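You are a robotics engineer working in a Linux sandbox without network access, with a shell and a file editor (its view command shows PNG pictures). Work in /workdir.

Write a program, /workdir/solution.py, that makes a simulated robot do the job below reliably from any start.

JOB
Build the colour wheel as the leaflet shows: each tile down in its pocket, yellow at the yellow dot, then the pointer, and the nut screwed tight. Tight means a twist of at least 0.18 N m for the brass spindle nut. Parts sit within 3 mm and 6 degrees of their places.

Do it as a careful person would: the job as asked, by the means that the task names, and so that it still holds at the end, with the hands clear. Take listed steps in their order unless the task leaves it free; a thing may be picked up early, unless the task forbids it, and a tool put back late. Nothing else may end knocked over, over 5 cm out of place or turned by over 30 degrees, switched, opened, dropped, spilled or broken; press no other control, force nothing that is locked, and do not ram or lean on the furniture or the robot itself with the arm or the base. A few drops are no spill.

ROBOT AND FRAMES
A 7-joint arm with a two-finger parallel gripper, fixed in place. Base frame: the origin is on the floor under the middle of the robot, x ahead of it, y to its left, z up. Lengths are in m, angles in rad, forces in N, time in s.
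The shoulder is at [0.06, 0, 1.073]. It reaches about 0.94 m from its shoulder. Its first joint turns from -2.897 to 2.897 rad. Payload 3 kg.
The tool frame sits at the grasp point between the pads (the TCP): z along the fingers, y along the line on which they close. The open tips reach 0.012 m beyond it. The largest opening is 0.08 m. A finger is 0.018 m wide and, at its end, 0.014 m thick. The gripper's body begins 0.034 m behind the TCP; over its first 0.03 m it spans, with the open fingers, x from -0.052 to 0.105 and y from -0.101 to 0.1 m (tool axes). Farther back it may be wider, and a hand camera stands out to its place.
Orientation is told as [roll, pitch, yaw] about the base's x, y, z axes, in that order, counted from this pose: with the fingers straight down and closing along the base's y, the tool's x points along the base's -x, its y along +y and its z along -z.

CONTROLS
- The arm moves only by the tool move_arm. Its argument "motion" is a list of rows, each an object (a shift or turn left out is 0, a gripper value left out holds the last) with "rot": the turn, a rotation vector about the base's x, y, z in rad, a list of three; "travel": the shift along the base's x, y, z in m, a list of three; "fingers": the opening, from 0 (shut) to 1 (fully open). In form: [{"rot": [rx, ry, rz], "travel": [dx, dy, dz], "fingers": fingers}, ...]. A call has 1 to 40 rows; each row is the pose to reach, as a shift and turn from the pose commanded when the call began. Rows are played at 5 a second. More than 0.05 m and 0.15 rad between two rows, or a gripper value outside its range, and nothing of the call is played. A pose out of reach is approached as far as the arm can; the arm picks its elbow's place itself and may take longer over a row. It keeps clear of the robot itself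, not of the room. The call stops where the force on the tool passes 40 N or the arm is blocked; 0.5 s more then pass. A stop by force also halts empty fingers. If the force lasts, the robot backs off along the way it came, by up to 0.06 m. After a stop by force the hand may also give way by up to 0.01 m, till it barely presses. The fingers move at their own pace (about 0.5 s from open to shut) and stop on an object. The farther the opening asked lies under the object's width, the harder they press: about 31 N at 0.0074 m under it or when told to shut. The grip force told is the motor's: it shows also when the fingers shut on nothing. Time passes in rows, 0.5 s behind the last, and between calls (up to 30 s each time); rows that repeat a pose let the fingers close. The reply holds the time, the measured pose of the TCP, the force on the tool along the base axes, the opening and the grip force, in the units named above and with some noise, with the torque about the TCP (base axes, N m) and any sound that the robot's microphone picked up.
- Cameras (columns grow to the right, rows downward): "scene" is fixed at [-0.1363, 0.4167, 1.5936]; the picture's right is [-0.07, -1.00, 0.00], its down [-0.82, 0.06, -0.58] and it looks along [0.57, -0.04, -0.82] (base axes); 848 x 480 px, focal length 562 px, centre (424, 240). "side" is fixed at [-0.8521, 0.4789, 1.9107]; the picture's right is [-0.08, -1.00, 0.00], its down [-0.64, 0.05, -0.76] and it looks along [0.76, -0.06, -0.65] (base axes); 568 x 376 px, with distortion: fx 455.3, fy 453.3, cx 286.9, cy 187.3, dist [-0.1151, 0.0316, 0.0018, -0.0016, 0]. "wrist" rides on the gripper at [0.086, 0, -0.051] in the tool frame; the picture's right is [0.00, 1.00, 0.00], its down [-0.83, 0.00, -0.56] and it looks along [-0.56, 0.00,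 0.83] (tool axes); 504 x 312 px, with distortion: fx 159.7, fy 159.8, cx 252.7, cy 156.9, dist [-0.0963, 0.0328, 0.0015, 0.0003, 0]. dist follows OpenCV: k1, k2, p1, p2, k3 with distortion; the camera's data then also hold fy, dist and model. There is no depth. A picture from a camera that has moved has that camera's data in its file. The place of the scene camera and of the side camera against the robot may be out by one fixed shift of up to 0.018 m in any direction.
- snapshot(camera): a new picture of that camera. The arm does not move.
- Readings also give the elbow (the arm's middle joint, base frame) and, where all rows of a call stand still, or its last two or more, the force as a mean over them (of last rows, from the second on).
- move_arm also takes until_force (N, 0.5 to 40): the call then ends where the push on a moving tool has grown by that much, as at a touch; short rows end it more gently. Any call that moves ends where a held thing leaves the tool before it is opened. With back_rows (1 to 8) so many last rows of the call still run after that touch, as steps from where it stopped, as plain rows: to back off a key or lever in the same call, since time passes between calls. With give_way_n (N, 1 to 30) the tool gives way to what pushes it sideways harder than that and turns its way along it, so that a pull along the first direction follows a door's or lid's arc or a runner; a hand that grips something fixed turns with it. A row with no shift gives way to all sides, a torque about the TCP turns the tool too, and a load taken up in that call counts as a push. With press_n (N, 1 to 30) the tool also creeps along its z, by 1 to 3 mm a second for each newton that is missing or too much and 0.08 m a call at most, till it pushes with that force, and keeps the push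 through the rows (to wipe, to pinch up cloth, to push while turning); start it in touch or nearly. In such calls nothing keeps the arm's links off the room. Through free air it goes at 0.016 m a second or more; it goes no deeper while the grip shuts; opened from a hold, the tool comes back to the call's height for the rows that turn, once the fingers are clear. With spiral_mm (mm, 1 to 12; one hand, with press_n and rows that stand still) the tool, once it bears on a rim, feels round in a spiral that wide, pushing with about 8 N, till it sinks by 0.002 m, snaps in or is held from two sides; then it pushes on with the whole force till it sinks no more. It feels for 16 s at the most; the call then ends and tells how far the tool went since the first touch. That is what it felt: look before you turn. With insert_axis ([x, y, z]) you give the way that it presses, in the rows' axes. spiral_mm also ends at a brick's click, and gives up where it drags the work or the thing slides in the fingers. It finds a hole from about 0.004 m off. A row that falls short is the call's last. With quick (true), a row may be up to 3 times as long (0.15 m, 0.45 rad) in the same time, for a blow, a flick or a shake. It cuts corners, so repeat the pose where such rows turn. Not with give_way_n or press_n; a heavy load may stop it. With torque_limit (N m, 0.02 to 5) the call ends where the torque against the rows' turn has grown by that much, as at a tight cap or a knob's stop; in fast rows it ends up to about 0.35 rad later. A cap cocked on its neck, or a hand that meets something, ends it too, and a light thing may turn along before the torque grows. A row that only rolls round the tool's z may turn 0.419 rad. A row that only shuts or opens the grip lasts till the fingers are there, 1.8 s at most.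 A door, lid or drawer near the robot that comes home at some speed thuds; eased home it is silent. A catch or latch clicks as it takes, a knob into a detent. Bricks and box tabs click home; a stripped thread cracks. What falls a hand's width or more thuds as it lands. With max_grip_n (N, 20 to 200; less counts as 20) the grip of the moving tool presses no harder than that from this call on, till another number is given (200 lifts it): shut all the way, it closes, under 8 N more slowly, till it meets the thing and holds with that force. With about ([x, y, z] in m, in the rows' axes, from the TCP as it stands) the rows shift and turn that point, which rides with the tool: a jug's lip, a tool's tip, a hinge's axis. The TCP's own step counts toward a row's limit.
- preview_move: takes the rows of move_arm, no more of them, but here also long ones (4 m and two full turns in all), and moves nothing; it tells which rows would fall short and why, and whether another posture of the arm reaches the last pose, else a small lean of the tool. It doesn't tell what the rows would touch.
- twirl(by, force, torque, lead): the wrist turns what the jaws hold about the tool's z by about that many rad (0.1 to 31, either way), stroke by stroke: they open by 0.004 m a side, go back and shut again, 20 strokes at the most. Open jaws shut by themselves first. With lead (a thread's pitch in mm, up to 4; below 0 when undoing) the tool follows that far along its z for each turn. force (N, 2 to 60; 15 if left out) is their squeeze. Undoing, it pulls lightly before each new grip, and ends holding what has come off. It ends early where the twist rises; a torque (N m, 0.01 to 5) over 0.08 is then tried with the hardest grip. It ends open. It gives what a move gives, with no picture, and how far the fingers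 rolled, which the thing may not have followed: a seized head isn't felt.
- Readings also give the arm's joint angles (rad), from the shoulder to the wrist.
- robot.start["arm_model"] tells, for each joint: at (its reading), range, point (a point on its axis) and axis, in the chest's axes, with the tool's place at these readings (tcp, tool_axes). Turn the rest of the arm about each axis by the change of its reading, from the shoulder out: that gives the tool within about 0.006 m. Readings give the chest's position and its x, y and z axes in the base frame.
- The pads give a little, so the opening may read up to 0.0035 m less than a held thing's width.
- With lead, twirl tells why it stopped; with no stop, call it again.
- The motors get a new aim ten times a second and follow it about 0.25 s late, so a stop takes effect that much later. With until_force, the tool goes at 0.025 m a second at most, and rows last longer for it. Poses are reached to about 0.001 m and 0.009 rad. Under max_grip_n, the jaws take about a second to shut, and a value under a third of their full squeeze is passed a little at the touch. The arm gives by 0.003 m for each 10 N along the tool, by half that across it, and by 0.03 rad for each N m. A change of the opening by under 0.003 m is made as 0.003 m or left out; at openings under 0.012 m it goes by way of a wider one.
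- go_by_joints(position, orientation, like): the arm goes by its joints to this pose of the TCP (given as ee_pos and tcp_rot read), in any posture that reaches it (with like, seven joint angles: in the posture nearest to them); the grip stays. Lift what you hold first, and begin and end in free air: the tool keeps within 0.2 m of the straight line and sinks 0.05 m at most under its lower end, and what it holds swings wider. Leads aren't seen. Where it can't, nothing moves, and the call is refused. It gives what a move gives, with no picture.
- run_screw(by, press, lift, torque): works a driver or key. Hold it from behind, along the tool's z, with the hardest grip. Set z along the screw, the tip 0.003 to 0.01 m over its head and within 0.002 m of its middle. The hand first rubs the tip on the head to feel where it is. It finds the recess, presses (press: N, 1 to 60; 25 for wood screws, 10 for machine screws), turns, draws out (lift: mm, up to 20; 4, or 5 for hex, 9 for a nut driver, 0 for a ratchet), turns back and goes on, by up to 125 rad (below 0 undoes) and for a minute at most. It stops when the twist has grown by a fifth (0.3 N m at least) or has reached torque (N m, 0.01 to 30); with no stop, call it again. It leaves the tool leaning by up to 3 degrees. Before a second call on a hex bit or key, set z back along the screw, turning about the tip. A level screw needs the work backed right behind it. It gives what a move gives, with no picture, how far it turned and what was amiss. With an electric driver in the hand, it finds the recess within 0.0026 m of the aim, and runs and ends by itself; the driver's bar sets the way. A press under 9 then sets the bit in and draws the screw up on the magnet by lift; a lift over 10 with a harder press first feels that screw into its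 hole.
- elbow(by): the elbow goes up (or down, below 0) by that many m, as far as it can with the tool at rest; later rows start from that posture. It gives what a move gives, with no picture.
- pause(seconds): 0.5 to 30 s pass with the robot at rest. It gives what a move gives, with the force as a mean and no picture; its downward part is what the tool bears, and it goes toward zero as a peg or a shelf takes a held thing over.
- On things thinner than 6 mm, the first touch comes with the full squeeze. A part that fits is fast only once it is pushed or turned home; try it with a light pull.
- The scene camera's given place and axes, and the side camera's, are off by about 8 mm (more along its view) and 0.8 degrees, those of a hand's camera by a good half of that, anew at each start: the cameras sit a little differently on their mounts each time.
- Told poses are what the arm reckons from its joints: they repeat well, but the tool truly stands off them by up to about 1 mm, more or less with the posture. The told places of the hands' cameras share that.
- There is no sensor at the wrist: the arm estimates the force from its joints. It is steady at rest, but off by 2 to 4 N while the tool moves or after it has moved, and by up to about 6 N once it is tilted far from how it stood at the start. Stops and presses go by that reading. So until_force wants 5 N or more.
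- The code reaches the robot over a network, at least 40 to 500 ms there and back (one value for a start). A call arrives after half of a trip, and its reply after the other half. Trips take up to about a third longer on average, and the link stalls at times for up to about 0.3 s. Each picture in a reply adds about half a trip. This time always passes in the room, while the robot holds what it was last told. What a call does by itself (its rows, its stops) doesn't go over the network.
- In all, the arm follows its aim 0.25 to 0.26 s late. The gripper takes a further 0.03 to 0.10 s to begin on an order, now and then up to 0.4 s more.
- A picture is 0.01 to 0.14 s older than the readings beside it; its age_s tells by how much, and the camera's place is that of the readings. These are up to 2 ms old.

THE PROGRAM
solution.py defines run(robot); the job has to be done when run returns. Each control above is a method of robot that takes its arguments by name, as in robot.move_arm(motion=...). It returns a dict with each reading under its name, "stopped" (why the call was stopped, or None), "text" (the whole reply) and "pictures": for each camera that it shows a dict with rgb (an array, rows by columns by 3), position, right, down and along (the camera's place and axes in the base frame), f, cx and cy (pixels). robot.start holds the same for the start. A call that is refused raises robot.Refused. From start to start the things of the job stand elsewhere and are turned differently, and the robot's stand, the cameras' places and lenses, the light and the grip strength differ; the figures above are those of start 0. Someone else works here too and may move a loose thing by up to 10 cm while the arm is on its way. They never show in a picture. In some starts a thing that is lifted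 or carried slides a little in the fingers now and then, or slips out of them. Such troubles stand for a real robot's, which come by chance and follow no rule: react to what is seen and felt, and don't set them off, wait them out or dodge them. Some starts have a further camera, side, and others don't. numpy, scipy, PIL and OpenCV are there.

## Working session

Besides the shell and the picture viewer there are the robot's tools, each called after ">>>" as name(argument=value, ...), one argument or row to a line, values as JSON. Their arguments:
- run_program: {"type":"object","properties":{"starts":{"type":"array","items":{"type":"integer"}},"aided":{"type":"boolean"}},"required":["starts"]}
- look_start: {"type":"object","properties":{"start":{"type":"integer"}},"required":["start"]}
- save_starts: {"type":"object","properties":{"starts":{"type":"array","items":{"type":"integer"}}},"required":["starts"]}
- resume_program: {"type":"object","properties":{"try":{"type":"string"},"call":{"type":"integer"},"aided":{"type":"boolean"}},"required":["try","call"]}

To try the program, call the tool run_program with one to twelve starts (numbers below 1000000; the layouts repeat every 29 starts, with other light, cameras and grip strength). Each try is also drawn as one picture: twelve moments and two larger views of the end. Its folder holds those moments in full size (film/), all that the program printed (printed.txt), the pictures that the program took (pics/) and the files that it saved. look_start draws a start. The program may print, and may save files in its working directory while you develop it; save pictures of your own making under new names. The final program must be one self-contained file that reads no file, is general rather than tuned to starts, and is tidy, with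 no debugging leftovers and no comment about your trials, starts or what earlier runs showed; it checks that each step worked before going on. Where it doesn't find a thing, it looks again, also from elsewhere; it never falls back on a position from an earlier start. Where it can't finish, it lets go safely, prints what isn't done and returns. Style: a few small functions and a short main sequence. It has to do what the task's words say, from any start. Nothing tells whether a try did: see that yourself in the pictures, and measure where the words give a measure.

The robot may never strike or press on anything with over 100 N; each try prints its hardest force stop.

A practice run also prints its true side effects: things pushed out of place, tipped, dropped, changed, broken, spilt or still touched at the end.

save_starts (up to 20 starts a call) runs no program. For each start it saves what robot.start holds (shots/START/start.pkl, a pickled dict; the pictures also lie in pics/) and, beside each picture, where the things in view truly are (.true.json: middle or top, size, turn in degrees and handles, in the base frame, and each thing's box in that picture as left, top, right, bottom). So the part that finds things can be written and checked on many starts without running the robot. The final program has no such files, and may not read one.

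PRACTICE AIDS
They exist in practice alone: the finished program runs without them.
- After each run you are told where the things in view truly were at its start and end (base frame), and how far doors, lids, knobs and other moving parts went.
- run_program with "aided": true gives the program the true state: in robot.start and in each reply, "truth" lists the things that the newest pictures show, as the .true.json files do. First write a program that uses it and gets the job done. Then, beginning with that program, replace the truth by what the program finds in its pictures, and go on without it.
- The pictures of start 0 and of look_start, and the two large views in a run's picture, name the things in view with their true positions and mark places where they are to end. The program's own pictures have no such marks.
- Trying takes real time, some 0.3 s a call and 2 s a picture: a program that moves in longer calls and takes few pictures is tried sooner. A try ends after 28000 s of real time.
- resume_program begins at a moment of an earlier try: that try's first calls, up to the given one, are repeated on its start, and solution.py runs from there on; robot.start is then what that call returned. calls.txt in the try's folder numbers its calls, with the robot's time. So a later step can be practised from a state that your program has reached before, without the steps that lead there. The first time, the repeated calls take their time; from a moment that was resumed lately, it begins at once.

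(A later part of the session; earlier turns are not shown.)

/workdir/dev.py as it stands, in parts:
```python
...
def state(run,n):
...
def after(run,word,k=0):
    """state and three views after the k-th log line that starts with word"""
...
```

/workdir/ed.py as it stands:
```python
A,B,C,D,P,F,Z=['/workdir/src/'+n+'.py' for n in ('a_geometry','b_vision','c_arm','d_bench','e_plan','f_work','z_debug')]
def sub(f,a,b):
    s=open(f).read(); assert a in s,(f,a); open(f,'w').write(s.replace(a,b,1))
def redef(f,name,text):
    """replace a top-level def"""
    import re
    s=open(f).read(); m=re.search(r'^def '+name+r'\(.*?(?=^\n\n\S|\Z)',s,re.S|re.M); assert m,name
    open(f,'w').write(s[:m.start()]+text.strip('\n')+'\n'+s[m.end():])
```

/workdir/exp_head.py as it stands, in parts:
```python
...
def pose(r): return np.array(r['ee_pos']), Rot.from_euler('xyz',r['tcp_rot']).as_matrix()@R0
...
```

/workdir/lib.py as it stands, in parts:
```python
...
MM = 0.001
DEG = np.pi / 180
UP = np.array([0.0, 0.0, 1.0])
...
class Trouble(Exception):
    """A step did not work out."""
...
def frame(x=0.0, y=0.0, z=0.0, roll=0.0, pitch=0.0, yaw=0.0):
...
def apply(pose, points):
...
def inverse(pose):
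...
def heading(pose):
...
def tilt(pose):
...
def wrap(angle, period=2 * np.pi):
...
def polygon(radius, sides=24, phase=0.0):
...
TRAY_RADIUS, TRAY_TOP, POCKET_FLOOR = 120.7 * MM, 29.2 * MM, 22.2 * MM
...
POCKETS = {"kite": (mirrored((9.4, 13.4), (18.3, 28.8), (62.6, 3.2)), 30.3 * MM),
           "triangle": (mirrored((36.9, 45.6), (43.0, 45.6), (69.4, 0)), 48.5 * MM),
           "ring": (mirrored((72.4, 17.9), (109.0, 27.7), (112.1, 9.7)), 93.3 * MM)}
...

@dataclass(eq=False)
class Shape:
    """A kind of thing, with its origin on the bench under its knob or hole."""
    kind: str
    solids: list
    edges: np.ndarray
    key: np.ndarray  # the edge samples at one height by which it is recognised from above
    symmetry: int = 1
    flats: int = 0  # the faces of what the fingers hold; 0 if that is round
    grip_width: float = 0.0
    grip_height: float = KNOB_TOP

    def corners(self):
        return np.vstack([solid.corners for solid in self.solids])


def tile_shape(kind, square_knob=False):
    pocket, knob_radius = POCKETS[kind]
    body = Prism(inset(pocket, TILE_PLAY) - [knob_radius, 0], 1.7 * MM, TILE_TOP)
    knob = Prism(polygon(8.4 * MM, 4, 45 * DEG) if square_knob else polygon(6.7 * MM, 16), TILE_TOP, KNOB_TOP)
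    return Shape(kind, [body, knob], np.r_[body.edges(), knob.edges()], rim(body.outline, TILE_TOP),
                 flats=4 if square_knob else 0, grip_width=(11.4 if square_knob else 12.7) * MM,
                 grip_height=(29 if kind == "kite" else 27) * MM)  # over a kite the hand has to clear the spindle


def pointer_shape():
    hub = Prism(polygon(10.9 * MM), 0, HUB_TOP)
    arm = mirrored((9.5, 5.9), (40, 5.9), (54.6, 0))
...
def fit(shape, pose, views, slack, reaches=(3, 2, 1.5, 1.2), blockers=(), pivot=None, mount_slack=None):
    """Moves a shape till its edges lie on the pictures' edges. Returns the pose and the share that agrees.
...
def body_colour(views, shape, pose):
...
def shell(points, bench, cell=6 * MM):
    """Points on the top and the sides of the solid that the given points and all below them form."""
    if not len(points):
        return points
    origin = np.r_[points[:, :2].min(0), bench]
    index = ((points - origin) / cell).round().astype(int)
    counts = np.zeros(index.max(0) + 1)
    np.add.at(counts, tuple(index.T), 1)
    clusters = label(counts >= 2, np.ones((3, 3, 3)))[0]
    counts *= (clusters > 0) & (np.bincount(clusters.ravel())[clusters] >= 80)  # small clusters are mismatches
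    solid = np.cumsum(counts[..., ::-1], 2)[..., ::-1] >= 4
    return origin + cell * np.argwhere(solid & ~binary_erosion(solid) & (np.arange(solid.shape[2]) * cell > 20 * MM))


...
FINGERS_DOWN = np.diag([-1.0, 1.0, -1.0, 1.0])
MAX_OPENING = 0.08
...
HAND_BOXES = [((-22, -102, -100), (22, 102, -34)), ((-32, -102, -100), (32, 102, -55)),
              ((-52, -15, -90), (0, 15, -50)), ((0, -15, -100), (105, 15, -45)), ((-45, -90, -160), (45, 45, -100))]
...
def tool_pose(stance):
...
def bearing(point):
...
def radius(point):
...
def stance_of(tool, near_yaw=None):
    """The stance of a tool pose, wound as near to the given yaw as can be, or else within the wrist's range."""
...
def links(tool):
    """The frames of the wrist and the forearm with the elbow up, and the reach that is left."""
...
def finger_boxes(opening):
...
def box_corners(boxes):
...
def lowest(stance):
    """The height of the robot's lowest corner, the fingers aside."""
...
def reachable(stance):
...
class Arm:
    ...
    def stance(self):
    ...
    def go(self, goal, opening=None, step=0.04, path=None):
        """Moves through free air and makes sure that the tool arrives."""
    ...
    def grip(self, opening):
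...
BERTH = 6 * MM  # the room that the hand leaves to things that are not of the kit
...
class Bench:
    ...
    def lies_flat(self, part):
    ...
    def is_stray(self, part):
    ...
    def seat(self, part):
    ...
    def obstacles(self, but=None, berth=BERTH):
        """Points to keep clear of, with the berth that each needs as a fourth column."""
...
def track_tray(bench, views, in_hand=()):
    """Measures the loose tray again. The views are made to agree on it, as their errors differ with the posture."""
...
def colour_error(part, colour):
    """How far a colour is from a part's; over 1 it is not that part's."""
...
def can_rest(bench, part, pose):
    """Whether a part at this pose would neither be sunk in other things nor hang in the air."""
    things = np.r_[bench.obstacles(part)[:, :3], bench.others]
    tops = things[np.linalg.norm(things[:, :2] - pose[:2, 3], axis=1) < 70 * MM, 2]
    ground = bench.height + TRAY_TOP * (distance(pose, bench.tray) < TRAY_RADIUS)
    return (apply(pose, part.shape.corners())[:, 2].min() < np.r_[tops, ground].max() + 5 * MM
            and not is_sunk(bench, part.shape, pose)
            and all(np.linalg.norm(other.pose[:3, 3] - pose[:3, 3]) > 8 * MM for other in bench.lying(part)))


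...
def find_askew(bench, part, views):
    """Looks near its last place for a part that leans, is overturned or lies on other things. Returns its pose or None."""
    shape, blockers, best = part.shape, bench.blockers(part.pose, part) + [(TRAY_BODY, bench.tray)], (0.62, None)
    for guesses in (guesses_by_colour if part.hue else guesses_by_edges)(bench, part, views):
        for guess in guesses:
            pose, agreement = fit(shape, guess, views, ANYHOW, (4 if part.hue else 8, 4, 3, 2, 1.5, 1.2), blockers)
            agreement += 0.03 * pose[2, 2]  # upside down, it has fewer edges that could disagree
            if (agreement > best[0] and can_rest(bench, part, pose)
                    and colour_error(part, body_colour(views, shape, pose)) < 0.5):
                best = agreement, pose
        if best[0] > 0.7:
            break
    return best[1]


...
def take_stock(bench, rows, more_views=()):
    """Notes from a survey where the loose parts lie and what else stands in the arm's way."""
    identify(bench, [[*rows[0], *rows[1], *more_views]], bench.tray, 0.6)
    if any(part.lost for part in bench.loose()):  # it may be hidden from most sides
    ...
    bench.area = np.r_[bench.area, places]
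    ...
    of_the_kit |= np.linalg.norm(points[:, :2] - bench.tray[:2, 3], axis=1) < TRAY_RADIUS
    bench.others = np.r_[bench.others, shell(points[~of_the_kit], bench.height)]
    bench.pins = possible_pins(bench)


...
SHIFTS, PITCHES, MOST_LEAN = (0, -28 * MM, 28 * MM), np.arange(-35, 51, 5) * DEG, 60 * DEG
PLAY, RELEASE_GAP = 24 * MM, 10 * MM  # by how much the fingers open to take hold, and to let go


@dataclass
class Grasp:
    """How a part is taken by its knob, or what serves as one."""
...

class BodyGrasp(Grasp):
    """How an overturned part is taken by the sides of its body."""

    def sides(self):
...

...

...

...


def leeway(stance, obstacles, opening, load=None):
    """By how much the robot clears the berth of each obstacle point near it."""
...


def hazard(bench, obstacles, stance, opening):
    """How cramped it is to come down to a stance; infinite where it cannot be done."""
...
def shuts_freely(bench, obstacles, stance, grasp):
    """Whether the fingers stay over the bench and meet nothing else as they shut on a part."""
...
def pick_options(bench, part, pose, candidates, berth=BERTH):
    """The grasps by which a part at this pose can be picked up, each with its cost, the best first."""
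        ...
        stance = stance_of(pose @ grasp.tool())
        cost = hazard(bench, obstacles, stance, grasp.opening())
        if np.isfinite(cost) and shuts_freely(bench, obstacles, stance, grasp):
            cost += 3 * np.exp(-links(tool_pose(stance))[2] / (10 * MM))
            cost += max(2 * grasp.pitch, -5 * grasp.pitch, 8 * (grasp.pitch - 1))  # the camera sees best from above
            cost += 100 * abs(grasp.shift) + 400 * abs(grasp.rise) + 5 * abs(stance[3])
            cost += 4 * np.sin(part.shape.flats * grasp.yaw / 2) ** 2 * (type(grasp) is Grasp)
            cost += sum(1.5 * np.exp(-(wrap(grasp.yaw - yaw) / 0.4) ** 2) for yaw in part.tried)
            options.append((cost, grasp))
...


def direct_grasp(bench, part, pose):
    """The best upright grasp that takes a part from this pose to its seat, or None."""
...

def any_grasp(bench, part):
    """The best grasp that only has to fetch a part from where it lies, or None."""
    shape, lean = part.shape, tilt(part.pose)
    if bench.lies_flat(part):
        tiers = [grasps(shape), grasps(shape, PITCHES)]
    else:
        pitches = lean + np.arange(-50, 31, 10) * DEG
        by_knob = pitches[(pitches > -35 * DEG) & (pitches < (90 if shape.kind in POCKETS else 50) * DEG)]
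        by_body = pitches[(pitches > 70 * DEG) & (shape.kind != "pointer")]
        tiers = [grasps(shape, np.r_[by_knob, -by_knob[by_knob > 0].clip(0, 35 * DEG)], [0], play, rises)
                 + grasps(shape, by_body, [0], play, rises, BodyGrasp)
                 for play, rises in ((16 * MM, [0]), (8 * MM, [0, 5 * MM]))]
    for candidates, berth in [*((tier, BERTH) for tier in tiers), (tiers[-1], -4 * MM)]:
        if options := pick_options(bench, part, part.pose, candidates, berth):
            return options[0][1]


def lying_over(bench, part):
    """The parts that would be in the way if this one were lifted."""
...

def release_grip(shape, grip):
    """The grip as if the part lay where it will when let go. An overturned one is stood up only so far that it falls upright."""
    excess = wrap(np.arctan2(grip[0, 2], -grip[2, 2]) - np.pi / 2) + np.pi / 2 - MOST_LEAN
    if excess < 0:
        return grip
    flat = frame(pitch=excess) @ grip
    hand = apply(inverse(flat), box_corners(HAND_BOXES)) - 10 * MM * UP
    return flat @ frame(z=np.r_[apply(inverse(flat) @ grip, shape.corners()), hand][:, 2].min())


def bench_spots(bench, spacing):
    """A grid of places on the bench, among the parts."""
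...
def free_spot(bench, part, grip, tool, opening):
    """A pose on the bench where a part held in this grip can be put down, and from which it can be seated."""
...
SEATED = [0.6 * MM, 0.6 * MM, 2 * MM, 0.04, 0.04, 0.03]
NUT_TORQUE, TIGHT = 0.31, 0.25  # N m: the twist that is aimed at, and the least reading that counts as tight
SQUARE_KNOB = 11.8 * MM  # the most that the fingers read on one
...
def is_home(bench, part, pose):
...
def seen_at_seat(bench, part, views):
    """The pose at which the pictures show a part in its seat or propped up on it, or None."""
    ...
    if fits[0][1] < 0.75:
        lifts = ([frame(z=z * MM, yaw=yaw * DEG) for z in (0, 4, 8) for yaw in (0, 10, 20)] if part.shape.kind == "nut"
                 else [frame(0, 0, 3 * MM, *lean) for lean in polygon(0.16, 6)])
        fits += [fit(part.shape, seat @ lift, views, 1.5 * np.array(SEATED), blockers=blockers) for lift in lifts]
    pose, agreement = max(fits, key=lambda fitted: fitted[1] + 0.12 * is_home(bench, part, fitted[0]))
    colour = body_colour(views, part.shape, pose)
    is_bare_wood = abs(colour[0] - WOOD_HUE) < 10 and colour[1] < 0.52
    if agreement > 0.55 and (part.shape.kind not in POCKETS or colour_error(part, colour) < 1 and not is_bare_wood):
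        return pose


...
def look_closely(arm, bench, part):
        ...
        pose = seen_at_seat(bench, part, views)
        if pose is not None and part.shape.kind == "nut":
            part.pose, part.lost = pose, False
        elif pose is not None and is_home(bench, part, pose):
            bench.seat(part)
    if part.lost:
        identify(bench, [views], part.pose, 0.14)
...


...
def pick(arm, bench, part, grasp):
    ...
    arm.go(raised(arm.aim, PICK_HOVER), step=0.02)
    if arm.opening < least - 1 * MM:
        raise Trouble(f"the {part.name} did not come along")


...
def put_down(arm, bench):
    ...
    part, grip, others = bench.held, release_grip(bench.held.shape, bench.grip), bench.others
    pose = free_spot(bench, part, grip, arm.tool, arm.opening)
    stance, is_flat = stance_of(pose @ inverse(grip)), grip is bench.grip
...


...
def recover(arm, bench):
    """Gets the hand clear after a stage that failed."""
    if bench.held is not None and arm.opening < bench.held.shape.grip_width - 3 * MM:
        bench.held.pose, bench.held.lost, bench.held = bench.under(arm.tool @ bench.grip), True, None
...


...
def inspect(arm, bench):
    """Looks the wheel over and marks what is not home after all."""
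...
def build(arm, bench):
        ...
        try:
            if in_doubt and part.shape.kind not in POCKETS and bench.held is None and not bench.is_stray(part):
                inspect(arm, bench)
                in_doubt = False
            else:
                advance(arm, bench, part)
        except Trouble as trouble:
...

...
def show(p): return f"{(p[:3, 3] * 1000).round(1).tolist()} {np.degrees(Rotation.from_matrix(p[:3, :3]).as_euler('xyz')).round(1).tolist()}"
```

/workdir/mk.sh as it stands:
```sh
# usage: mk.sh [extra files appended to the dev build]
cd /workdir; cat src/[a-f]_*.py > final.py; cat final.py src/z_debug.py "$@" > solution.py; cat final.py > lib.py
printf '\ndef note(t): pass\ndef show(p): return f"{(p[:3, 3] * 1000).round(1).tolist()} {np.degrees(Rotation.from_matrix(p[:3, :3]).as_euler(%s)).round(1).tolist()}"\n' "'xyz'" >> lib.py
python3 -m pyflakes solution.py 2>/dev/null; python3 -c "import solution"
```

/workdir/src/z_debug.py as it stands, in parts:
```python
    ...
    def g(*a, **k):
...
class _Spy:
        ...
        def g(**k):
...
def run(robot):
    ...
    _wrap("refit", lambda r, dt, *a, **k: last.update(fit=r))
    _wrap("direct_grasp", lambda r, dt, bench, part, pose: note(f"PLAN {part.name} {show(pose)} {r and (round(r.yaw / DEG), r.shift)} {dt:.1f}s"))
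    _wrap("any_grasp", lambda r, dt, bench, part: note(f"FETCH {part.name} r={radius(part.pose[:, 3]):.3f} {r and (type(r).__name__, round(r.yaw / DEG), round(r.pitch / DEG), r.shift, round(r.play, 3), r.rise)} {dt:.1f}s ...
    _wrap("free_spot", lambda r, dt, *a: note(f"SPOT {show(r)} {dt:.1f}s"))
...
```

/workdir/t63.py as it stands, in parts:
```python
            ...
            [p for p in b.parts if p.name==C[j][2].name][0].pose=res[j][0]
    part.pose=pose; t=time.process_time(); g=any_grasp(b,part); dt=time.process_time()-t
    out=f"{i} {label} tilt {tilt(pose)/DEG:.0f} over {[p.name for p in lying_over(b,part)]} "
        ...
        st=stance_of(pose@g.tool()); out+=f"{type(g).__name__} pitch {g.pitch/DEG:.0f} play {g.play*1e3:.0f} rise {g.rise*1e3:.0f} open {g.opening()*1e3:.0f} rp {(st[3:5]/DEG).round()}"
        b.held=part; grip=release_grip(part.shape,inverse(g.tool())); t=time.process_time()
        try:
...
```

```bash
cd /workdir; cp -r src src_v23; cat > e10.py <<'E'
from ed import *
import re
s=open(P).read()
a=s.index('class BodyGrasp'); b=s.index('def leeway')
s=s[:a]+'''@dataclass
class Pinch(Grasp):
    """How a part is taken across its whole body, however it lies. Its yaw and pitch count from the base frame."""
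    pose: np.ndarray

    def sides(self):
        across = apply(frame(yaw=-self.yaw) @ self.pose, self.shape.corners())[:, 1]
        return across.min(), across.max()

    def widths(self):
        return EMPTY, np.ptp(self.sides()) + 3 * MM

    def opening(self):
        return np.ptp(self.sides()) + self.play

    def tool(self, shut=False):
        lying = frame(yaw=-self.yaw) @ self.pose
        x, _, z = apply(lying, self.shape.solids[0].corners.mean(0))
        return inverse(lying) @ frame(x, np.mean(self.sides()), z, 0, self.pitch) @ FINGERS_DOWN @ frame(z=-self.rise)


def lean_and_skew(grip):
    """How far a part's axis is turned about the closing line, and how much it points along that line."""
    return wrap(np.arctan2(grip[0, 2], -grip[2, 2]) - np.pi / 2) + np.pi / 2, abs(grip[1, 2])


'''+s[b:]
open(P,'w').write(s)
sub(P,'''# by how much the fingers open to take hold, and to let go
''','''# by how much the fingers open to take hold, and to let go
EMPTY = 7 * MM  # fingers that shut further than this hold nothing
''')
redef(P,'grasps','''
def grasps(shape, pitches=(0,), shifts=SHIFTS, play=PLAY, rises=(0,)):
    yaws = np.linspace(0, 2 * np.pi, 48 if any(pitches) else shape.flats or 36, endpoint=False)
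    return [Grasp(shape, *choice) for choice in itertools.product(yaws, pitches, shifts, [play], rises)]


def pinches(part, play, rises, most_skew):
    choices = itertools.product(np.arange(48) * 7.5 * DEG, np.arange(-50, 31, 10) * DEG, [0], [play], rises)
    every = (Pinch(part.shape, *choice, part.pose) for choice in choices)
    return [pinch for pinch in every if lean_and_skew(inverse(pinch.tool()))[1] <= most_skew]
''')
sub(P,'''        cost = hazard(bench, obstacles, stance, grasp.opening())
        if np.isfinite(cost) and shuts_freely(bench, obstacles, stance, grasp):
            cost += 3 * np.exp(-links(tool_pose(stance))[2] / (10 * MM))
            cost += max(2 * grasp.pitch, -5 * grasp.pitch, 8 * (grasp.pitch - 1))  # the camera sees best from above
            cost += 100 * abs(grasp.shift) + 400 * abs(grasp.rise) + 5 * abs(stance[3])
            cost += 4 * np.sin(part.shape.flats * grasp.yaw / 2) ** 2 * (type(grasp) is Grasp)
''','''        cost = hazard(bench, obstacles, stance, grasp.opening()) if grasp.opening() <= MAX_OPENING else np.inf
        if np.isfinite(cost) and shuts_freely(bench, obstacles, stance, grasp):
            lean, skew = lean_and_skew(inverse(grasp.tool()))
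            cost += 3 * np.exp(-links(tool_pose(stance))[2] / (10 * MM))
            cost += max(2 * lean, -5 * lean, 8 * (lean - 1)) if skew < 0.5 else 20 + 5 * abs(grasp.pitch)
            cost += 100 * abs(grasp.shift) + 400 * abs(grasp.rise) + 5 * abs(stance[3]) + 8 * skew
            cost += 4 if isinstance(grasp, Pinch) else 4 * np.sin(part.shape.flats * grasp.yaw / 2) ** 2
''')
redef(P,'any_grasp','''
def any_grasp(bench, part):
    """The best grasp that only has to fetch a part from where it lies, or None."""
    shape = part.shape
    if bench.lies_flat(part):
        tiers = [grasps(shape), grasps(shape, PITCHES)]
    else:
        pitches = tilt(part.pose) + np.arange(-50, 31, 10) * DEG
        pitches = pitches[(pitches > -35 * DEG) & (pitches < (90 if shape.kind in POCKETS else 50) * DEG)]
        pitches = np.r_[pitches, -pitches[pitches > 0].clip(0, 35 * DEG)]
        tiers = [grasps(shape, pitches, [0], play, rises) + pinches(part, play, rises, skew)
                 for play, rises, skew in ((16 * MM, [0], 0.2), (8 * MM, [0, 5 * MM], 1))]
    for candidates, berth in [*((tier, BERTH) for tier in tiers), (tiers[-1], -4 * MM)]:
        if options := pick_options(bench, part, part.pose, candidates, berth):
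            return options[0][1]
''')
redef(P,'release_grip','''
def release_grip(shape, grip):
    """The grip as if the part lay flat where it is let go. An overturned one is stood up as far as the hand can lean."""
    lean, skew = lean_and_skew(grip)
    if lean < MOST_LEAN and skew < 0.05:
        return grip
    flat = inverse(frame(pitch=min(lean, MOST_LEAN) * (skew < 0.5)) @ FINGERS_DOWN)
    hand = apply(inverse(flat), box_corners(HAND_BOXES)) - 10 * MM * UP
    fingers = apply(inverse(flat), box_corners(finger_boxes(0))) - 1 * MM * UP
    return flat @ frame(z=np.r_[apply(inverse(flat) @ grip, shape.corners()), hand, fingers][:, 2].min())
''')
sub(F,'arm.opening < bench.held.shape.grip_width - 3 * MM','arm.opening < EMPTY')
sub(F,'''    if arm.opening < least - 1 * MM:
''','''    if arm.opening < EMPTY:
''')
sub(D,'''    things = np.r_[bench.obstacles(part)[:, :3], bench.others]
''','''    things = np.vstack([bench.pins, *(apply(other.pose, other.shape.corners()) for other in bench.lying(part))])
''')
sub(D,'''            if (agreement > best[0] and can_rest(bench, part, pose)
                    and colour_error(part, body_colour(views, shape, pose)) < 0.5):
''','''            if colour_error(part, body_colour(views, shape, pose)) > 0.5:
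                agreement -= 0.15 if shape.kind == "nut" else 1  # brass mirrors the colours round it
            if agreement > best[0] and can_rest(bench, part, pose):
''')
sub(F,'''        lifts = ([frame(z=z * MM, yaw=yaw * DEG) for z in (0, 4, 8) for yaw in (0, 10, 20)] if part.shape.kind == "nut"
                 else [frame(0, 0, 3 * MM, *lean) for lean in polygon(0.16, 6)])
        fits += [fit(part.shape, seat @ lift, views, 1.5 * np.array(SEATED), blockers=blockers) for lift in lifts]
''','''        fits += [fit(part.shape, seat @ offset, views, 1.5 * np.array(SEATED), blockers=blockers)
                 for offset in MISFITS.get(part.shape.kind, PROPPED)]
''')
sub(F,'''NUT_TORQUE, TIGHT''','''PROPPED = [frame(0, 0, 3 * MM, *lean) for lean in polygon(0.16, 6)]  # how a tile may miss its seat
MISFITS = {"pointer": [frame(yaw=yaw * DEG) for yaw in range(-60, 60, 5)],
           "nut": [frame(z=z * MM, yaw=yaw * DEG) for z in (0, 4, 8) for yaw in (0, 10, 20)]}
NUT_TORQUE, TIGHT''')
sub(F,'''        if pose is not None and part.shape.kind == "nut":
            part.pose, part.lost = pose, False
        elif pose is not None and is_home(bench, part, pose):
            bench.seat(part)
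''','''        if pose is not None and part.shape.kind != "nut" and is_home(bench, part, pose):
            bench.seat(part)
        elif pose is not None and part.shape.kind in MISFITS:
            part.pose, part.lost = pose, False
''')
sub(F,'''            if in_doubt and part.shape.kind not in POCKETS and bench.held is None and not bench.is_stray(part):
                inspect(arm, bench)
                in_doubt = False
            else:
''','''            if in_doubt and part.shape.kind not in POCKETS and bench.held is None and not part.lost:
                inspect(arm, bench)
                in_doubt = False
            else:
                in_doubt |= part.shape.kind in POCKETS
''')
E
python3 e10.py && sh mk.sh; cat t63.py
```

```text
from cases import *
C=cases(); res={}
for k in (0,1): res.update(pickle.load(open(f'askew{k}.pkl','rb')))
k=int(sys.argv[1]); n=0
for i,(label,b,part,views) in enumerate(C):
    pose=res[i][0]
    if pose is None or tilt(pose)<5*DEG and pose[2,3]-b.height<0.005: continue
    n+=1
    if n%2!=k: continue
    b.pins=possible_pins(b)
    if not len(b.area): b.area=np.array([p.pose[:2,3] for p in run_state('021_start'+label[:2])[0].parts])
    # other strays of that run are known
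    for j in range(i):
        if C[j][0][:2]==label[:2] and res[j][0] is not None and label[:2] in('27','28'):
            [p for p in b.parts if p.name==C[j][2].name][0].pose=res[j][0]
    part.pose=pose; t=time.process_time(); g=any_grasp(b,part); dt=time.process_time()-t
    out=f"{i} {label} tilt {tilt(pose)/DEG:.0f} over {[p.name for p in lying_over(b,part)]} "
    if g:
        st=stance_of(pose@g.tool()); out+=f"{type(g).__name__} pitch {g.pitch/DEG:.0f} play {g.play*1e3:.0f} rise {g.rise*1e3:.0f} open {g.opening()*1e3:.0f} rp {(st[3:5]/DEG).round()}"
        b.held=part; grip=release_grip(part.shape,inverse(g.tool())); t=time.process_time()
        try:
            sp=free_spot(b,part,grip,pose@g.tool(),g.opening()-g.play); s2=stance_of(sp@inverse(grip)); out+=f" rel z {(s2[2]-b.height)*1e3:.0f} rp {(s2[3:5]/DEG).round()} wind {s2[5]-bearing(s2):.1f} r {radius(s2):.2f} {time.process_time()-t:.0f}s"
        except Trouble as e: out+=f' NO SPOT {time.process_time()-t:.0f}s'
    print(out,f"{dt:.0f}s",flush=True)
```

```bash
cd /workdir; cat > t74.py <<'E'
from cases import *
import lib
_f=lib.fit; last=[]
def ff(*a,**k): r=_f(*a,**k); last.append(r); return r
lib.fit=ff
for run,w in [(f'023_start{s}','DROP pointer') for s in (30,31,32,33)]+[(f'023_start{s}','DROP nut') for s in (30,32,33)]+[('020_start25','DROP pointer'),('020_start25','DROP nut')]:
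    b,part,vs,ns=after(run,w); track_tray(b,vs); last.clear(); t=time.time(); r=seen_at_seat(b,part,vs)
    print(run,w,r is not None,round(max(a for _,a in last),2),f'{time.time()-t:.1f}s',end=' | ')
    if 'nut' in w:
        p=b.parts[-2]; part.pose=None; last.clear(); r=seen_at_seat(b,p,vs); print('pointer',r is not None and show(inverse(b.tray@p.seat)@r),round(max(a for _,a in last),2),end='')
    print()
E
python3 t74.py; sed -i 's/pitch {g.pitch\/DEG:.0f} play/ls {np.round(np.array(lean_and_skew(inverse(g.tool())))*[1\/DEG,1],2).tolist()} play/' t63.py; (python3 t63.py 0 > o1.txt & python3 t63.py 1 > o2.txt; wait); sort -n o1.txt o2.txt
```

```text
023_start30 DROP pointer False 0.49 2.1s | 
023_start31 DROP pointer False 0.41 2.0s | 
023_start32 DROP pointer False 0.42 2.3s | 
023_start33 DROP pointer False 0.45 2.5s | 
023_start30 DROP nut False 0.45 0.7s | pointer [0.3, 0.2, 0.1] [-0.1, -0.6, 0.2] 0.68
023_start32 DROP nut False 0.52 0.7s | pointer [0.3, 0.1, -0.5] [-0.3, 0.0, 43.2] 0.8
023_start33 DROP nut False 0.48 0.6s | pointer [0.1, 0.3, 0.2] [0.3, 0.1, 0.7] 0.75
020_start25 DROP pointer False 0.5 2.5s | 
020_start25 DROP nut False 0.46 0.7s | pointer [-0.3, -0.3, -0.0] [-0.1, 0.1, 0.2] 0.73
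0 27 teal ring tilt 133 over [] Pinch ls [124.06, 0.14] play 16 rise 0 open 58 rp [  0. -10.] rel z 30 rp [-0. 60.] wind -1.0 r 0.55 1s 1s
4 27 green ring tilt 0 over [] Grasp ls [-0.48, 0.0] play 16 rise 0 open 29 rp [-0. -1.] rel z 27 rp [-0. -0.] wind 0.1 r 0.63 2s 12s
5 27 blue ring tilt 179 over [] Pinch ls [150.21, 0.01] play 16 rise 0 open 72 rp [  0. -30.] rel z 30 rp [ 0. 60.] wind -0.1 r 0.43 2s 3s
6 27 red ring tilt 21 over [] Grasp ls [20.54, 0.0] play 16 rise 0 open 29 rp [-6.  1.] rel z 28 rp [ 0. 21.] wind -1.1 r 0.64 2s 7s
7 27 violet triangle tilt 172 over [] Pinch ls [174.59, 0.1] play 8 rise 5 open 70 rp [0. 0.] rel z 33 rp [ 0. 60.] wind 1.5 r 0.42 2s 6s
8 27 orange triangle tilt 22 over [] Grasp ls [-1.61, 0.0] play 16 rise 0 open 29 rp [ 9. 18.] rel z 27 rp [ 0. -2.] wind 0.4 r 0.52 2s 6s
9 27 blue kite tilt 91 over [] Pinch ls [140.9, 1.0] play 8 rise 5 open 35 rp [0. 0.] rel z 29 rp [0. 0.] wind 0.1 r 0.57 2s 10s
10 28 lime ring tilt 31 over [] Grasp ls [-0.63, 0.0] play 16 rise 0 open 27 rp [13. 27.] rel z 27 rp [ 0. -1.] wind 0.3 r 0.55 20s 5s
11 28 teal ring tilt 133 over [] Pinch ls [180.5, 0.74] play 8 rise 0 open 45 rp [0. 0.] rel z 22 rp [0. 0.] wind 2.0 r 0.68 0s 8s
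13 28 vermilion ring tilt 42 over [] Grasp ls [-22.01, 0.0] play 16 rise 0 open 27 rp [-30.   8.] rel z 28 rp [  0. -22.] wind -0.0 r 0.61 1s 4s
14 28 amber ring tilt 87 over []  17s
15 28 green ring tilt 24 over [] Grasp ls [13.59, 0.0] play 16 rise 0 open 29 rp [  0. -10.] rel z 28 rp [ 0. 14.] wind -0.3 r 0.55 2s 8s
16 28 violet ring tilt 132 over [] Pinch ls [207.75, 0.1] play 8 rise 5 open 62 rp [  0. -20.] rel z 30 rp [ 0. 60.] wind 0.2 r 0.44 2s 8s
19 28 green triangle tilt 2 over [] Grasp ls [31.92, 0.0] play 8 rise 0 open 21 rp [ 2. 31.] rel z 29 rp [ 0. 32.] wind 3.1 r 0.62 2s 36s
21 28 orange triangle tilt 92 over ['amber ring tile']  9s
22 28 blue kite tilt 131 over []  16s
23 28 red kite tilt 20 over [] Grasp ls [49.96, 0.0] play 8 rise 0 open 21 rp [-5. 30.] rel z 31 rp [ 0. 50.] wind 3.2 r 0.65 2s 27s
24 28 yellow kite tilt 91 over [] Pinch ls [81.31, 0.46] play 8 rise 5 open 62 rp [ -0. -10.] rel z 30 rp [ 0. 60.] wind 0.4 r 0.58 3s 10s
25 24 blue kite tilt 127 over [] Pinch ls [96.68, 0.01] play 16 rise 0 open 69 rp [  0. -30.] rel z 30 rp [ 0. 60.] wind 0.6 r 0.48 3s 1s
28 24 green triangle tilt 0 over [] Grasp ls [20.3, 0.0] play 16 rise 0 open 29 rp [ 0. 21.] rel z 28 rp [ 0. 20.] wind 2.9 r 0.59 11s 41s
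30 24 orange ring tilt 9 over [] Grasp ls [-1.06, 0.0] play 16 rise 0 open 29 rp [-1.  8.] rel z 27 rp [ 0. -1.] wind 2.3 r 0.44 9s 49s
31 24 yellow ring tilt 140 over []  67s
32 24 green ring tilt 136 over [] Pinch ls [223.78, 0.51] play 8 rise 0 open 62 rp [ 0. 10.] rel z 24 rp [0. 0.] wind 1.3 r 0.43 8s 28s
33 24 red ring tilt 17 over [] Grasp ls [47.19, 0.0] play 16 rise 0 open 29 rp [ 0. 30.] rel z 29 rp [ 0. 47.] wind 2.5 r 0.57 14s 61s
37 25 orange ring tilt 136 over [] Pinch ls [126.12, 0.12] play 16 rise 0 open 58 rp [  0. -10.] rel z 30 rp [ 0. 60.] wind 0.3 r 0.50 9s 2s
40 25 magenta ring tilt 26 over [] Grasp ls [5.55, 0.0] play 16 rise 0 open 27 rp [10. 29.] rel z 27 rp [0. 6.] wind -0.9 r 0.47 1s 69s
```

```bash
cd /workdir; cat > e11.py <<'E'
from ed import *
sub(F,'if agreement > 0.55 and (part','if agreement > 0.58 and (part')
sub(P,'''def leeway(''','''def can_be_righted(grip):
    """Whether leaning the hand would stand a part up far enough to fall upright."""
    lean, skew = lean_and_skew(grip)
    return lean < MOST_LEAN + 75 * DEG and skew < 0.5


def leeway(''')
sub(P,'''            lean, skew = lean_and_skew(inverse(grasp.tool()))
''','''            lean, skew = lean_and_skew(grip := inverse(grasp.tool()))
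''')
sub(P,'if skew < 0.5 else 20 + 5 * abs(grasp.pitch)','if can_be_righted(grip) else 20 + 5 * abs(grasp.pitch)')
sub(P,'min(lean, MOST_LEAN) * (skew < 0.5))','min(lean, MOST_LEAN) * can_be_righted(grip))')
sub(B,'origin = np.r_[points[:, :2].min(0), bench]','origin = np.r_[np.floor(points[:, :2].min(0) / cell) * cell, bench]')
sub(D,'bench.others = np.r_[bench.others, shell(points[~of_the_kit], bench.height)]','bench.others = np.unique(np.r_[bench.others, shell(points[~of_the_kit], bench.height)].round(6), axis=0)')
E
python3 e11.py; cat > t75.py <<'E'
from cases import *
b,part,s=state('023_start31',421); print(part.name,show(inverse(b.tray)@part.pose)); t=time.time(); g=any_grasp(b,part); print(g and (type(g).__name__,g.yaw/DEG,g.pitch/DEG,g.opening(),lean_and_skew(inverse(g.tool()))),time.time()-t)
if g:
    b.held=part; grip=release_grip(part.shape,inverse(g.tool())); sp=free_spot(b,part,grip,part.pose@g.tool(),g.opening()-g.play); print(show(inverse(b.tray)@sp))
    part.pose=sp@inverse(grip)@inverse(g.tool()); b.held=None; g=any_grasp(b,part); print(g and (type(g).__name__,g.yaw/DEG,g.pitch/DEG,g.opening(),lean_and_skew(inverse(g.tool()))))
b,part,s=state('023_start32',591); p=b.parts[-2]; p.pose=p.pose@frame(yaw=43*DEG); p.seated=False
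for q in (p,part): g=any_grasp(b,q); print(q.name,lying_over(b,q),g and (type(g).__name__,g.yaw/DEG,g.pitch/DEG,g.opening(),lean_and_skew(inverse(g.tool())))); q.pose=None
b,part,vs,ns=after('023_start33','DROP nut'); track_tray(b,vs); part.pose=find_askew(b,part,vs); print(show(inverse(b.tray)@part.pose)); q=part; g=any_grasp(b,q); print(q.name,lying_over(b,q),g and (type(g).__name__,g.yaw/DEG,g.pitch/DEG,g.opening(),lean_and_skew(inverse(g.tool()))))
E
sh mk.sh; python3 t75.py
```

```text
lime ring tile [116.5, 83.8, 22.2] [-179.8, 51.9, -146.7]
('Pinch', np.float64(75.0), np.float64(0.0), np.float64(0.062002011150185436), (np.float64(4.046194204452314), np.float64(0.041970912820254974))) 15.958969116210938
[14.1, 183.9, 0.1] [0.0, 0.0, 36.4]
('Pinch', np.float64(90.0), np.float64(0.0), np.float64(0.07019356811168635), (np.float64(4.044565851389946), np.float64(0.07669280919730066)))
pointer [] ('Grasp', np.float64(217.49999999999997), np.float64(1.4787793334710982e-06), 0.036500000000000005, (np.float64(2.5809568260370952e-08), np.float64(0.0)))
nut [] ('Grasp', np.float64(105.0), np.float64(32.57818341266956), 0.044399999999999995, (np.float64(0.5685965648696865), np.float64(2.2591501638034968e-17)))
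[-88.1, -42.5, 48.2] [-85.9, -77.9, 51.8]
nut [] ('Grasp', np.float64(330.0), np.float64(49.138570691727985), 0.044399999999999995, (np.float64(0.857629848294641), np.float64(5.371675395958422e-18)))
```

```bash
cd /workdir; cat > e12.py <<'E'
from ed import *
sub(P,'def pinches(part, play, rises, most_skew):','def pinches(shape, pose, play=16 * MM, rises=(0,), most_skew=0.2):')
sub(P,'(Pinch(part.shape, *choice, part.pose) for','(Pinch(shape, *choice, pose) for')
sub(P,'pinches(part, play, rises, skew)','pinches(shape, part.pose, play, rises, skew)')
redef(P,'free_spot','''
def free_spot(bench, grip, tool, opening):
    """A pose on the bench where the held part can be let go in this grip, and from which it can be taken further."""
    part, lying = bench.held, inverse(grip) @ bench.grip
    obstacles, size = bench.obstacles(part), np.hypot(*part.shape.corners()[:, :2].T).max()
    spots = bench_spots(bench, 20 * MM)
    spots = spots[cKDTree(np.r_[obstacles[:, :2], bench.others[:, :2]]).query(spots[:, :2])[0] > size + 12 * MM]
    spots = [s for s in spots if np.linalg.norm(s - bench.tray[:3, 3]) > TRAY_RADIUS and radius(s) < 0.77]
    righting = [] if can_be_righted(bench.grip) else [
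        pinch for pinch in pinches(part.shape, lying) if can_be_righted(inverse(pinch.tool()))]
    for turn in (0, 0.4, -0.4, 0.8, -0.8, 1.6, -1.6, 2.4, -2.4, 3.1):
        for spot in sorted(spots, key=lambda s: np.linalg.norm(s - tool[:3, 3]))[:40]:
            pose = frame(*spot, yaw=heading(tool @ grip) + bearing(spot) - bearing(tool[:, 3]) + turn)
            if hazard(bench, obstacles, stance_of(pose @ inverse(grip)), opening + RELEASE_GAP) < 4 and (
                    pick_options(bench, part, pose @ lying, righting)[len(righting) // 3:] if righting
                    else direct_grasp(bench, part, pose)):
                return pose
    raise Trouble(f"there is no free spot for the {part.name}")
''')
sub(F,'free_spot(bench, part, grip, arm.tool, arm.opening)','free_spot(bench, grip, arm.tool, arm.opening)')
E
python3 e12.py; sh mk.sh; sed -i 's/b.held=part; grip=/b.held=part; b.grip=inverse(g.tool()); t=time.time(); grip=/; s/free_spot(b,part,/free_spot(b,/; s/print(show(inverse(b.tray)@sp))/print(show(inverse(b.tray)@sp),time.time()-t)/' t75.py; python3 t75.py | head -4
```

```text
lime ring tile [116.5, 83.8, 22.2] [-179.8, 51.9, -146.7]
('Pinch', np.float64(75.0), np.float64(0.0), np.float64(0.062002011150185436), (np.float64(4.046194204452314), np.float64(0.041970912820254974))) 15.836174488067627Traceback (most recent call last):
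  File "/workdir/t75.py", line 4, in <module>
    b.held=part; b.grip=inverse(g.tool()); t=time.time(); grip=release_grip(part.shape,inverse(g.tool())); sp=free_spot(b,grip,part.pose@g.tool(),g.opening()-g.play); print(show(inverse(b.tray)@sp),time.time()-t)
                                                                                                              ~~~~~~~~~^^^^^^^^^^^^^^^^^^^^^^^^^^^^^^^^^^^^^^^^^^^^^^
  File "/workdir/lib.py", line 1241, in free_spot
    raise Trouble(f"there is no free spot for the {part.name}")
lib.Trouble: there is no free spot for the lime ring tile
```

```bash
cd /workdir; cat > t76.py <<'E'
from cases import *
import lib
b,part,s=state('023_start31',421); g=Pinch(part.shape,75*DEG,0,0,0.008,0,part.pose); b.held=part; b.grip=inverse(g.tool()); grip=release_grip(part.shape,b.grip)
lying=inverse(grip)@b.grip; print(show(lying))
R=[p for p in pinches(part.shape,lying) if can_be_righted(inverse(p.tool()))]; print([(round(p.yaw/DEG),round(p.pitch/DEG),round(p.opening()*1e3)) for p in R])
pose=b.tray@frame(-0.1,0.2,0)
for yaw in np.arange(0,6.2,0.5):
    o=pick_options(b,part,frame(*pose[:3,3],yaw=yaw)@lying,R); print(yaw,len(o),end='; ')
print()
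st=stance_of(frame(*pose[:3,3],yaw=3)@lying@R[-1].tool()); print(st,lowest(st)-b.height,reachable(st),apply(tool_pose(st), box_corners(finger_boxes(R[-1].opening())))[:,2].min()-b.height)
E
python3 t76.py
```

```text
[-2.7, 0.3, 21.8] [-179.8, 51.9, -176.7]
[(172, -50, 70), (172, -40, 70), (172, -30, 70), (172, -20, 70), (172, -10, 70), (172, 0, 70), (180, -50, 70), (180, -40, 70), (180, -30, 70), (180, -20, 70), (180, -10, 70), (180, 0, 70), (188, -50, 70), (188, -40, 70), (188, -30, 70), (188, -20, 70), (188, -10, 70), (188, 0, 70), (195, -50, 70), (195, -40, 70), (195, -30, 70), (195, -20, 70), (195, -10, 70), (195, 0, 70)]
0.0 4; 0.5 3; 1.0 0; 1.5 0; 2.0 3; 2.5 4; 3.0 4; 3.5 4; 4.0 4; 4.5 4; 5.0 4; 5.5 4; 6.0 4; 
[0.40285401 0.18880384 0.75375439 0.         0.         0.12020673] 0.04813977882239884 True 0.002139778822398797
```

```bash
cd /workdir; cat > e13.py <<'E'
from ed import *
sub(P,'def pinches(shape, pose, play=16 * MM, rises=(0,), most_skew=0.2):','def pinches(shape, pose, play=16 * MM, most_skew=0.2):')
sub(P,'[0], [play], rises)\n    every = (Pinch','[0], [play], (0, 5 * MM))\n    every = (Pinch')
sub(P,'pinches(shape, part.pose, play, rises, skew)','pinches(shape, part.pose, play, skew)')
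sub(P,'pick_options(bench, part, pose @ lying, righting)[len(righting) // 3:] if righting','len(pick_options(bench, part, pose @ lying, righting)) > 6 if righting')
E
python3 e13.py; sh mk.sh; python3 t75.py | head -4;  sed -i 's/^DROP_P, DROP_R, DROP_KINDS, SKIP_AFTER = .*/DROP_P, DROP_R, DROP_KINDS, SKIP_AFTER = 0.2, 0.14, ("kite", "triangle", "ring", "pointer", "nut"), 10/' src/y_inject.py; sed -i 's/(round(r.yaw \/ DEG), r.shift)/(round(r.yaw \/ DEG), r.shift)/; s/r.shift, round(r.play, 3), r.rise)/r.shift, round(r.play, 3), r.rise, [round(float(x), 1) for x in lean_and_skew(inverse(r.tool()))])/' src/z_debug.py; sh mk.sh src/y_inject.py
```

```text
lime ring tile [116.5, 83.8, 22.2] [-179.8, 51.9, -146.7]
('Pinch', np.float64(75.0), np.float64(0.0), np.float64(0.062002011150185436), (np.float64(4.046194204452314), np.float64(0.041970912820254974))) 15.445518493652344
[14.1, 183.9, 0.1] [0.0, 0.0, 82.2] 5.515290021896362
('Pinch', np.float64(322.5), np.float64(-29.999999999999996), np.float64(0.07016620603566291), (np.float64(1.7239318528498657), np.float64(0.167014492815564)))
```

```bash
cd /workdir; ls; wc -l src/*.py; cat mk.sh; cat src/y_inject.py
```

```text
askew0.pkl
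askew1.pkl
cal0.npy
cal1.npy
cal_0.pkl
cal_21.pkl
cal_22.pkl
cal_26.pkl
cases.py
contacts.py
dev.py
dl.sh
e1.py
e10.py
e11.py
e12.py
e13.py
e2.py
e3.py
e4.py
e5.py
e6.py
e7.py
e8.py
e9.py
ed.py
edge.py
exp1.py
exp2.py
exp3.py
exp_head.py
final.py
final_v19.py
frames.pkl
geo.py
home.npy
knobs.pkl
lg.sh
lib.py
mk.sh
mkres.py
o1.txt
o2.txt
pics
room21.pkl
runs
sheet.py
shots
sm.sh
solution.py
src
src_v19
src_v23
start0
t1.py
t10.py
t11.py
t12.py
t13.py
t14.py
t15.py
t16.py
t17.py
t18.py
t19.py
t2.py
t20.py
t21.py
t22.py
t23.py
t24.py
t25.py
t26.py
t27.py
t28.py
t29.py
t3.py
t30.py
t31.py
t32.py
t33.py
t4.py
t40.py
t41.py
t42.py
t43.py
t44.py
t45.py
t46.py
t47.py
t48.py
t49.py
t5.py
t50.py
t51.py
t52.py
t53.py
t54.py
t55.py
t56.py
t57.py
t58.py
t59.py
t6.py
t60.py
t61.py
t62.py
t63.py
t64.py
t65.py
t66.py
t67.py
t68.py
t69.py
t7.py
t70.py
t71.py
t72.py
t73.py
t74.py
t75.py
t76.py
t8.py
t9.py
v
  237 src/a_geometry.py
  262 src/b_vision.py
  197 src/c_arm.py
  343 src/d_bench.py
  253 src/e_plan.py
  355 src/f_work.py
   40 src/y_exp.py
   35 src/y_inject.py
   89 src/z_debug.py
 1811 total
# usage: mk.sh [extra files appended to the dev build]
cd /workdir; cat src/[a-f]_*.py > final.py; cat final.py src/z_debug.py "$@" > solution.py; cat final.py > lib.py
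printf '\ndef note(t): pass\ndef show(p): return f"{(p[:3, 3] * 1000).round(1).tolist()} {np.degrees(Rotation.from_matrix(p[:3, :3]).as_euler(%s)).round(1).tolist()}"\n' "'xyz'" >> lib.py
python3 -m pyflakes solution.py 2>/dev/null; python3 -c "import solution"


# ---- development: injected drops
DROP_P, DROP_R, DROP_KINDS, SKIP_AFTER = 0.2, 0.14, ("kite", "triangle", "ring", "pointer", "nut"), 10
def inject(spy):
    rng = np.random.default_rng(int(abs(spy.start['pictures']['scene']['position'][0]) * 1e6))
    _play, decided = Arm.play, set()
    def play(self, stances, opening=None, **options):
        b = _state.get('bench'); part = b and b.held
        if part and part.name not in decided and opening is None and not options and np.linalg.norm(stances[-1][:2] - self.aim[:2]) > 0.03:
            near = [i for i, s in enumerate(stances) if np.linalg.norm(s[:2] - b.tray[:2, 3]) < DROP_R]
            if near:
                decided.add(part.name)
                if part.shape.kind in DROP_KINDS and rng.random() < (0.6 if part.step > 3 else DROP_P):
                    k = int(rng.choice(near)); stances = stances[:k + 2]
                    rows, start, wide = [], frame(*self.aim), (self.opening + 0.007) / MAX_OPENING
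                    for i, stance in enumerate(stances):
                        turn = Rotation.from_matrix((frame(*stance) @ inverse(start))[:3, :3]).as_rotvec()
                        rows.append({"travel": (stance[:3] - self.aim[:3]).tolist(), "rot": turn.tolist()})
                        if i >= k: rows[-1]["fingers"] = wide
                    self.call("move_arm", motion=rows); self.aim = stances[-1].copy()
                    self.grip(0)
                    note(f"DROP {part.name} at {show(inverse(b.tray) @ self.tool @ b.grip)}")
                    _state['dropped'] = part, part.attempts
                    self.reading['stopped'] = "the held thing left the tool"
                    return self.reading['stopped']
        return _play(self, stances, opening, **options)
    Arm.play = play
    _adv = advance
    def adv(arm, bench, part):
        p, n = _state.get('dropped', (None, 0))
        if SKIP_AFTER and p is part and bench.held is None and part.attempts > n + SKIP_AFTER:
            note(f"GIVEUP {part.name}"); bench.parts.remove(part); return
        _adv(arm, bench, part)
    globals()['advance'] = adv
```

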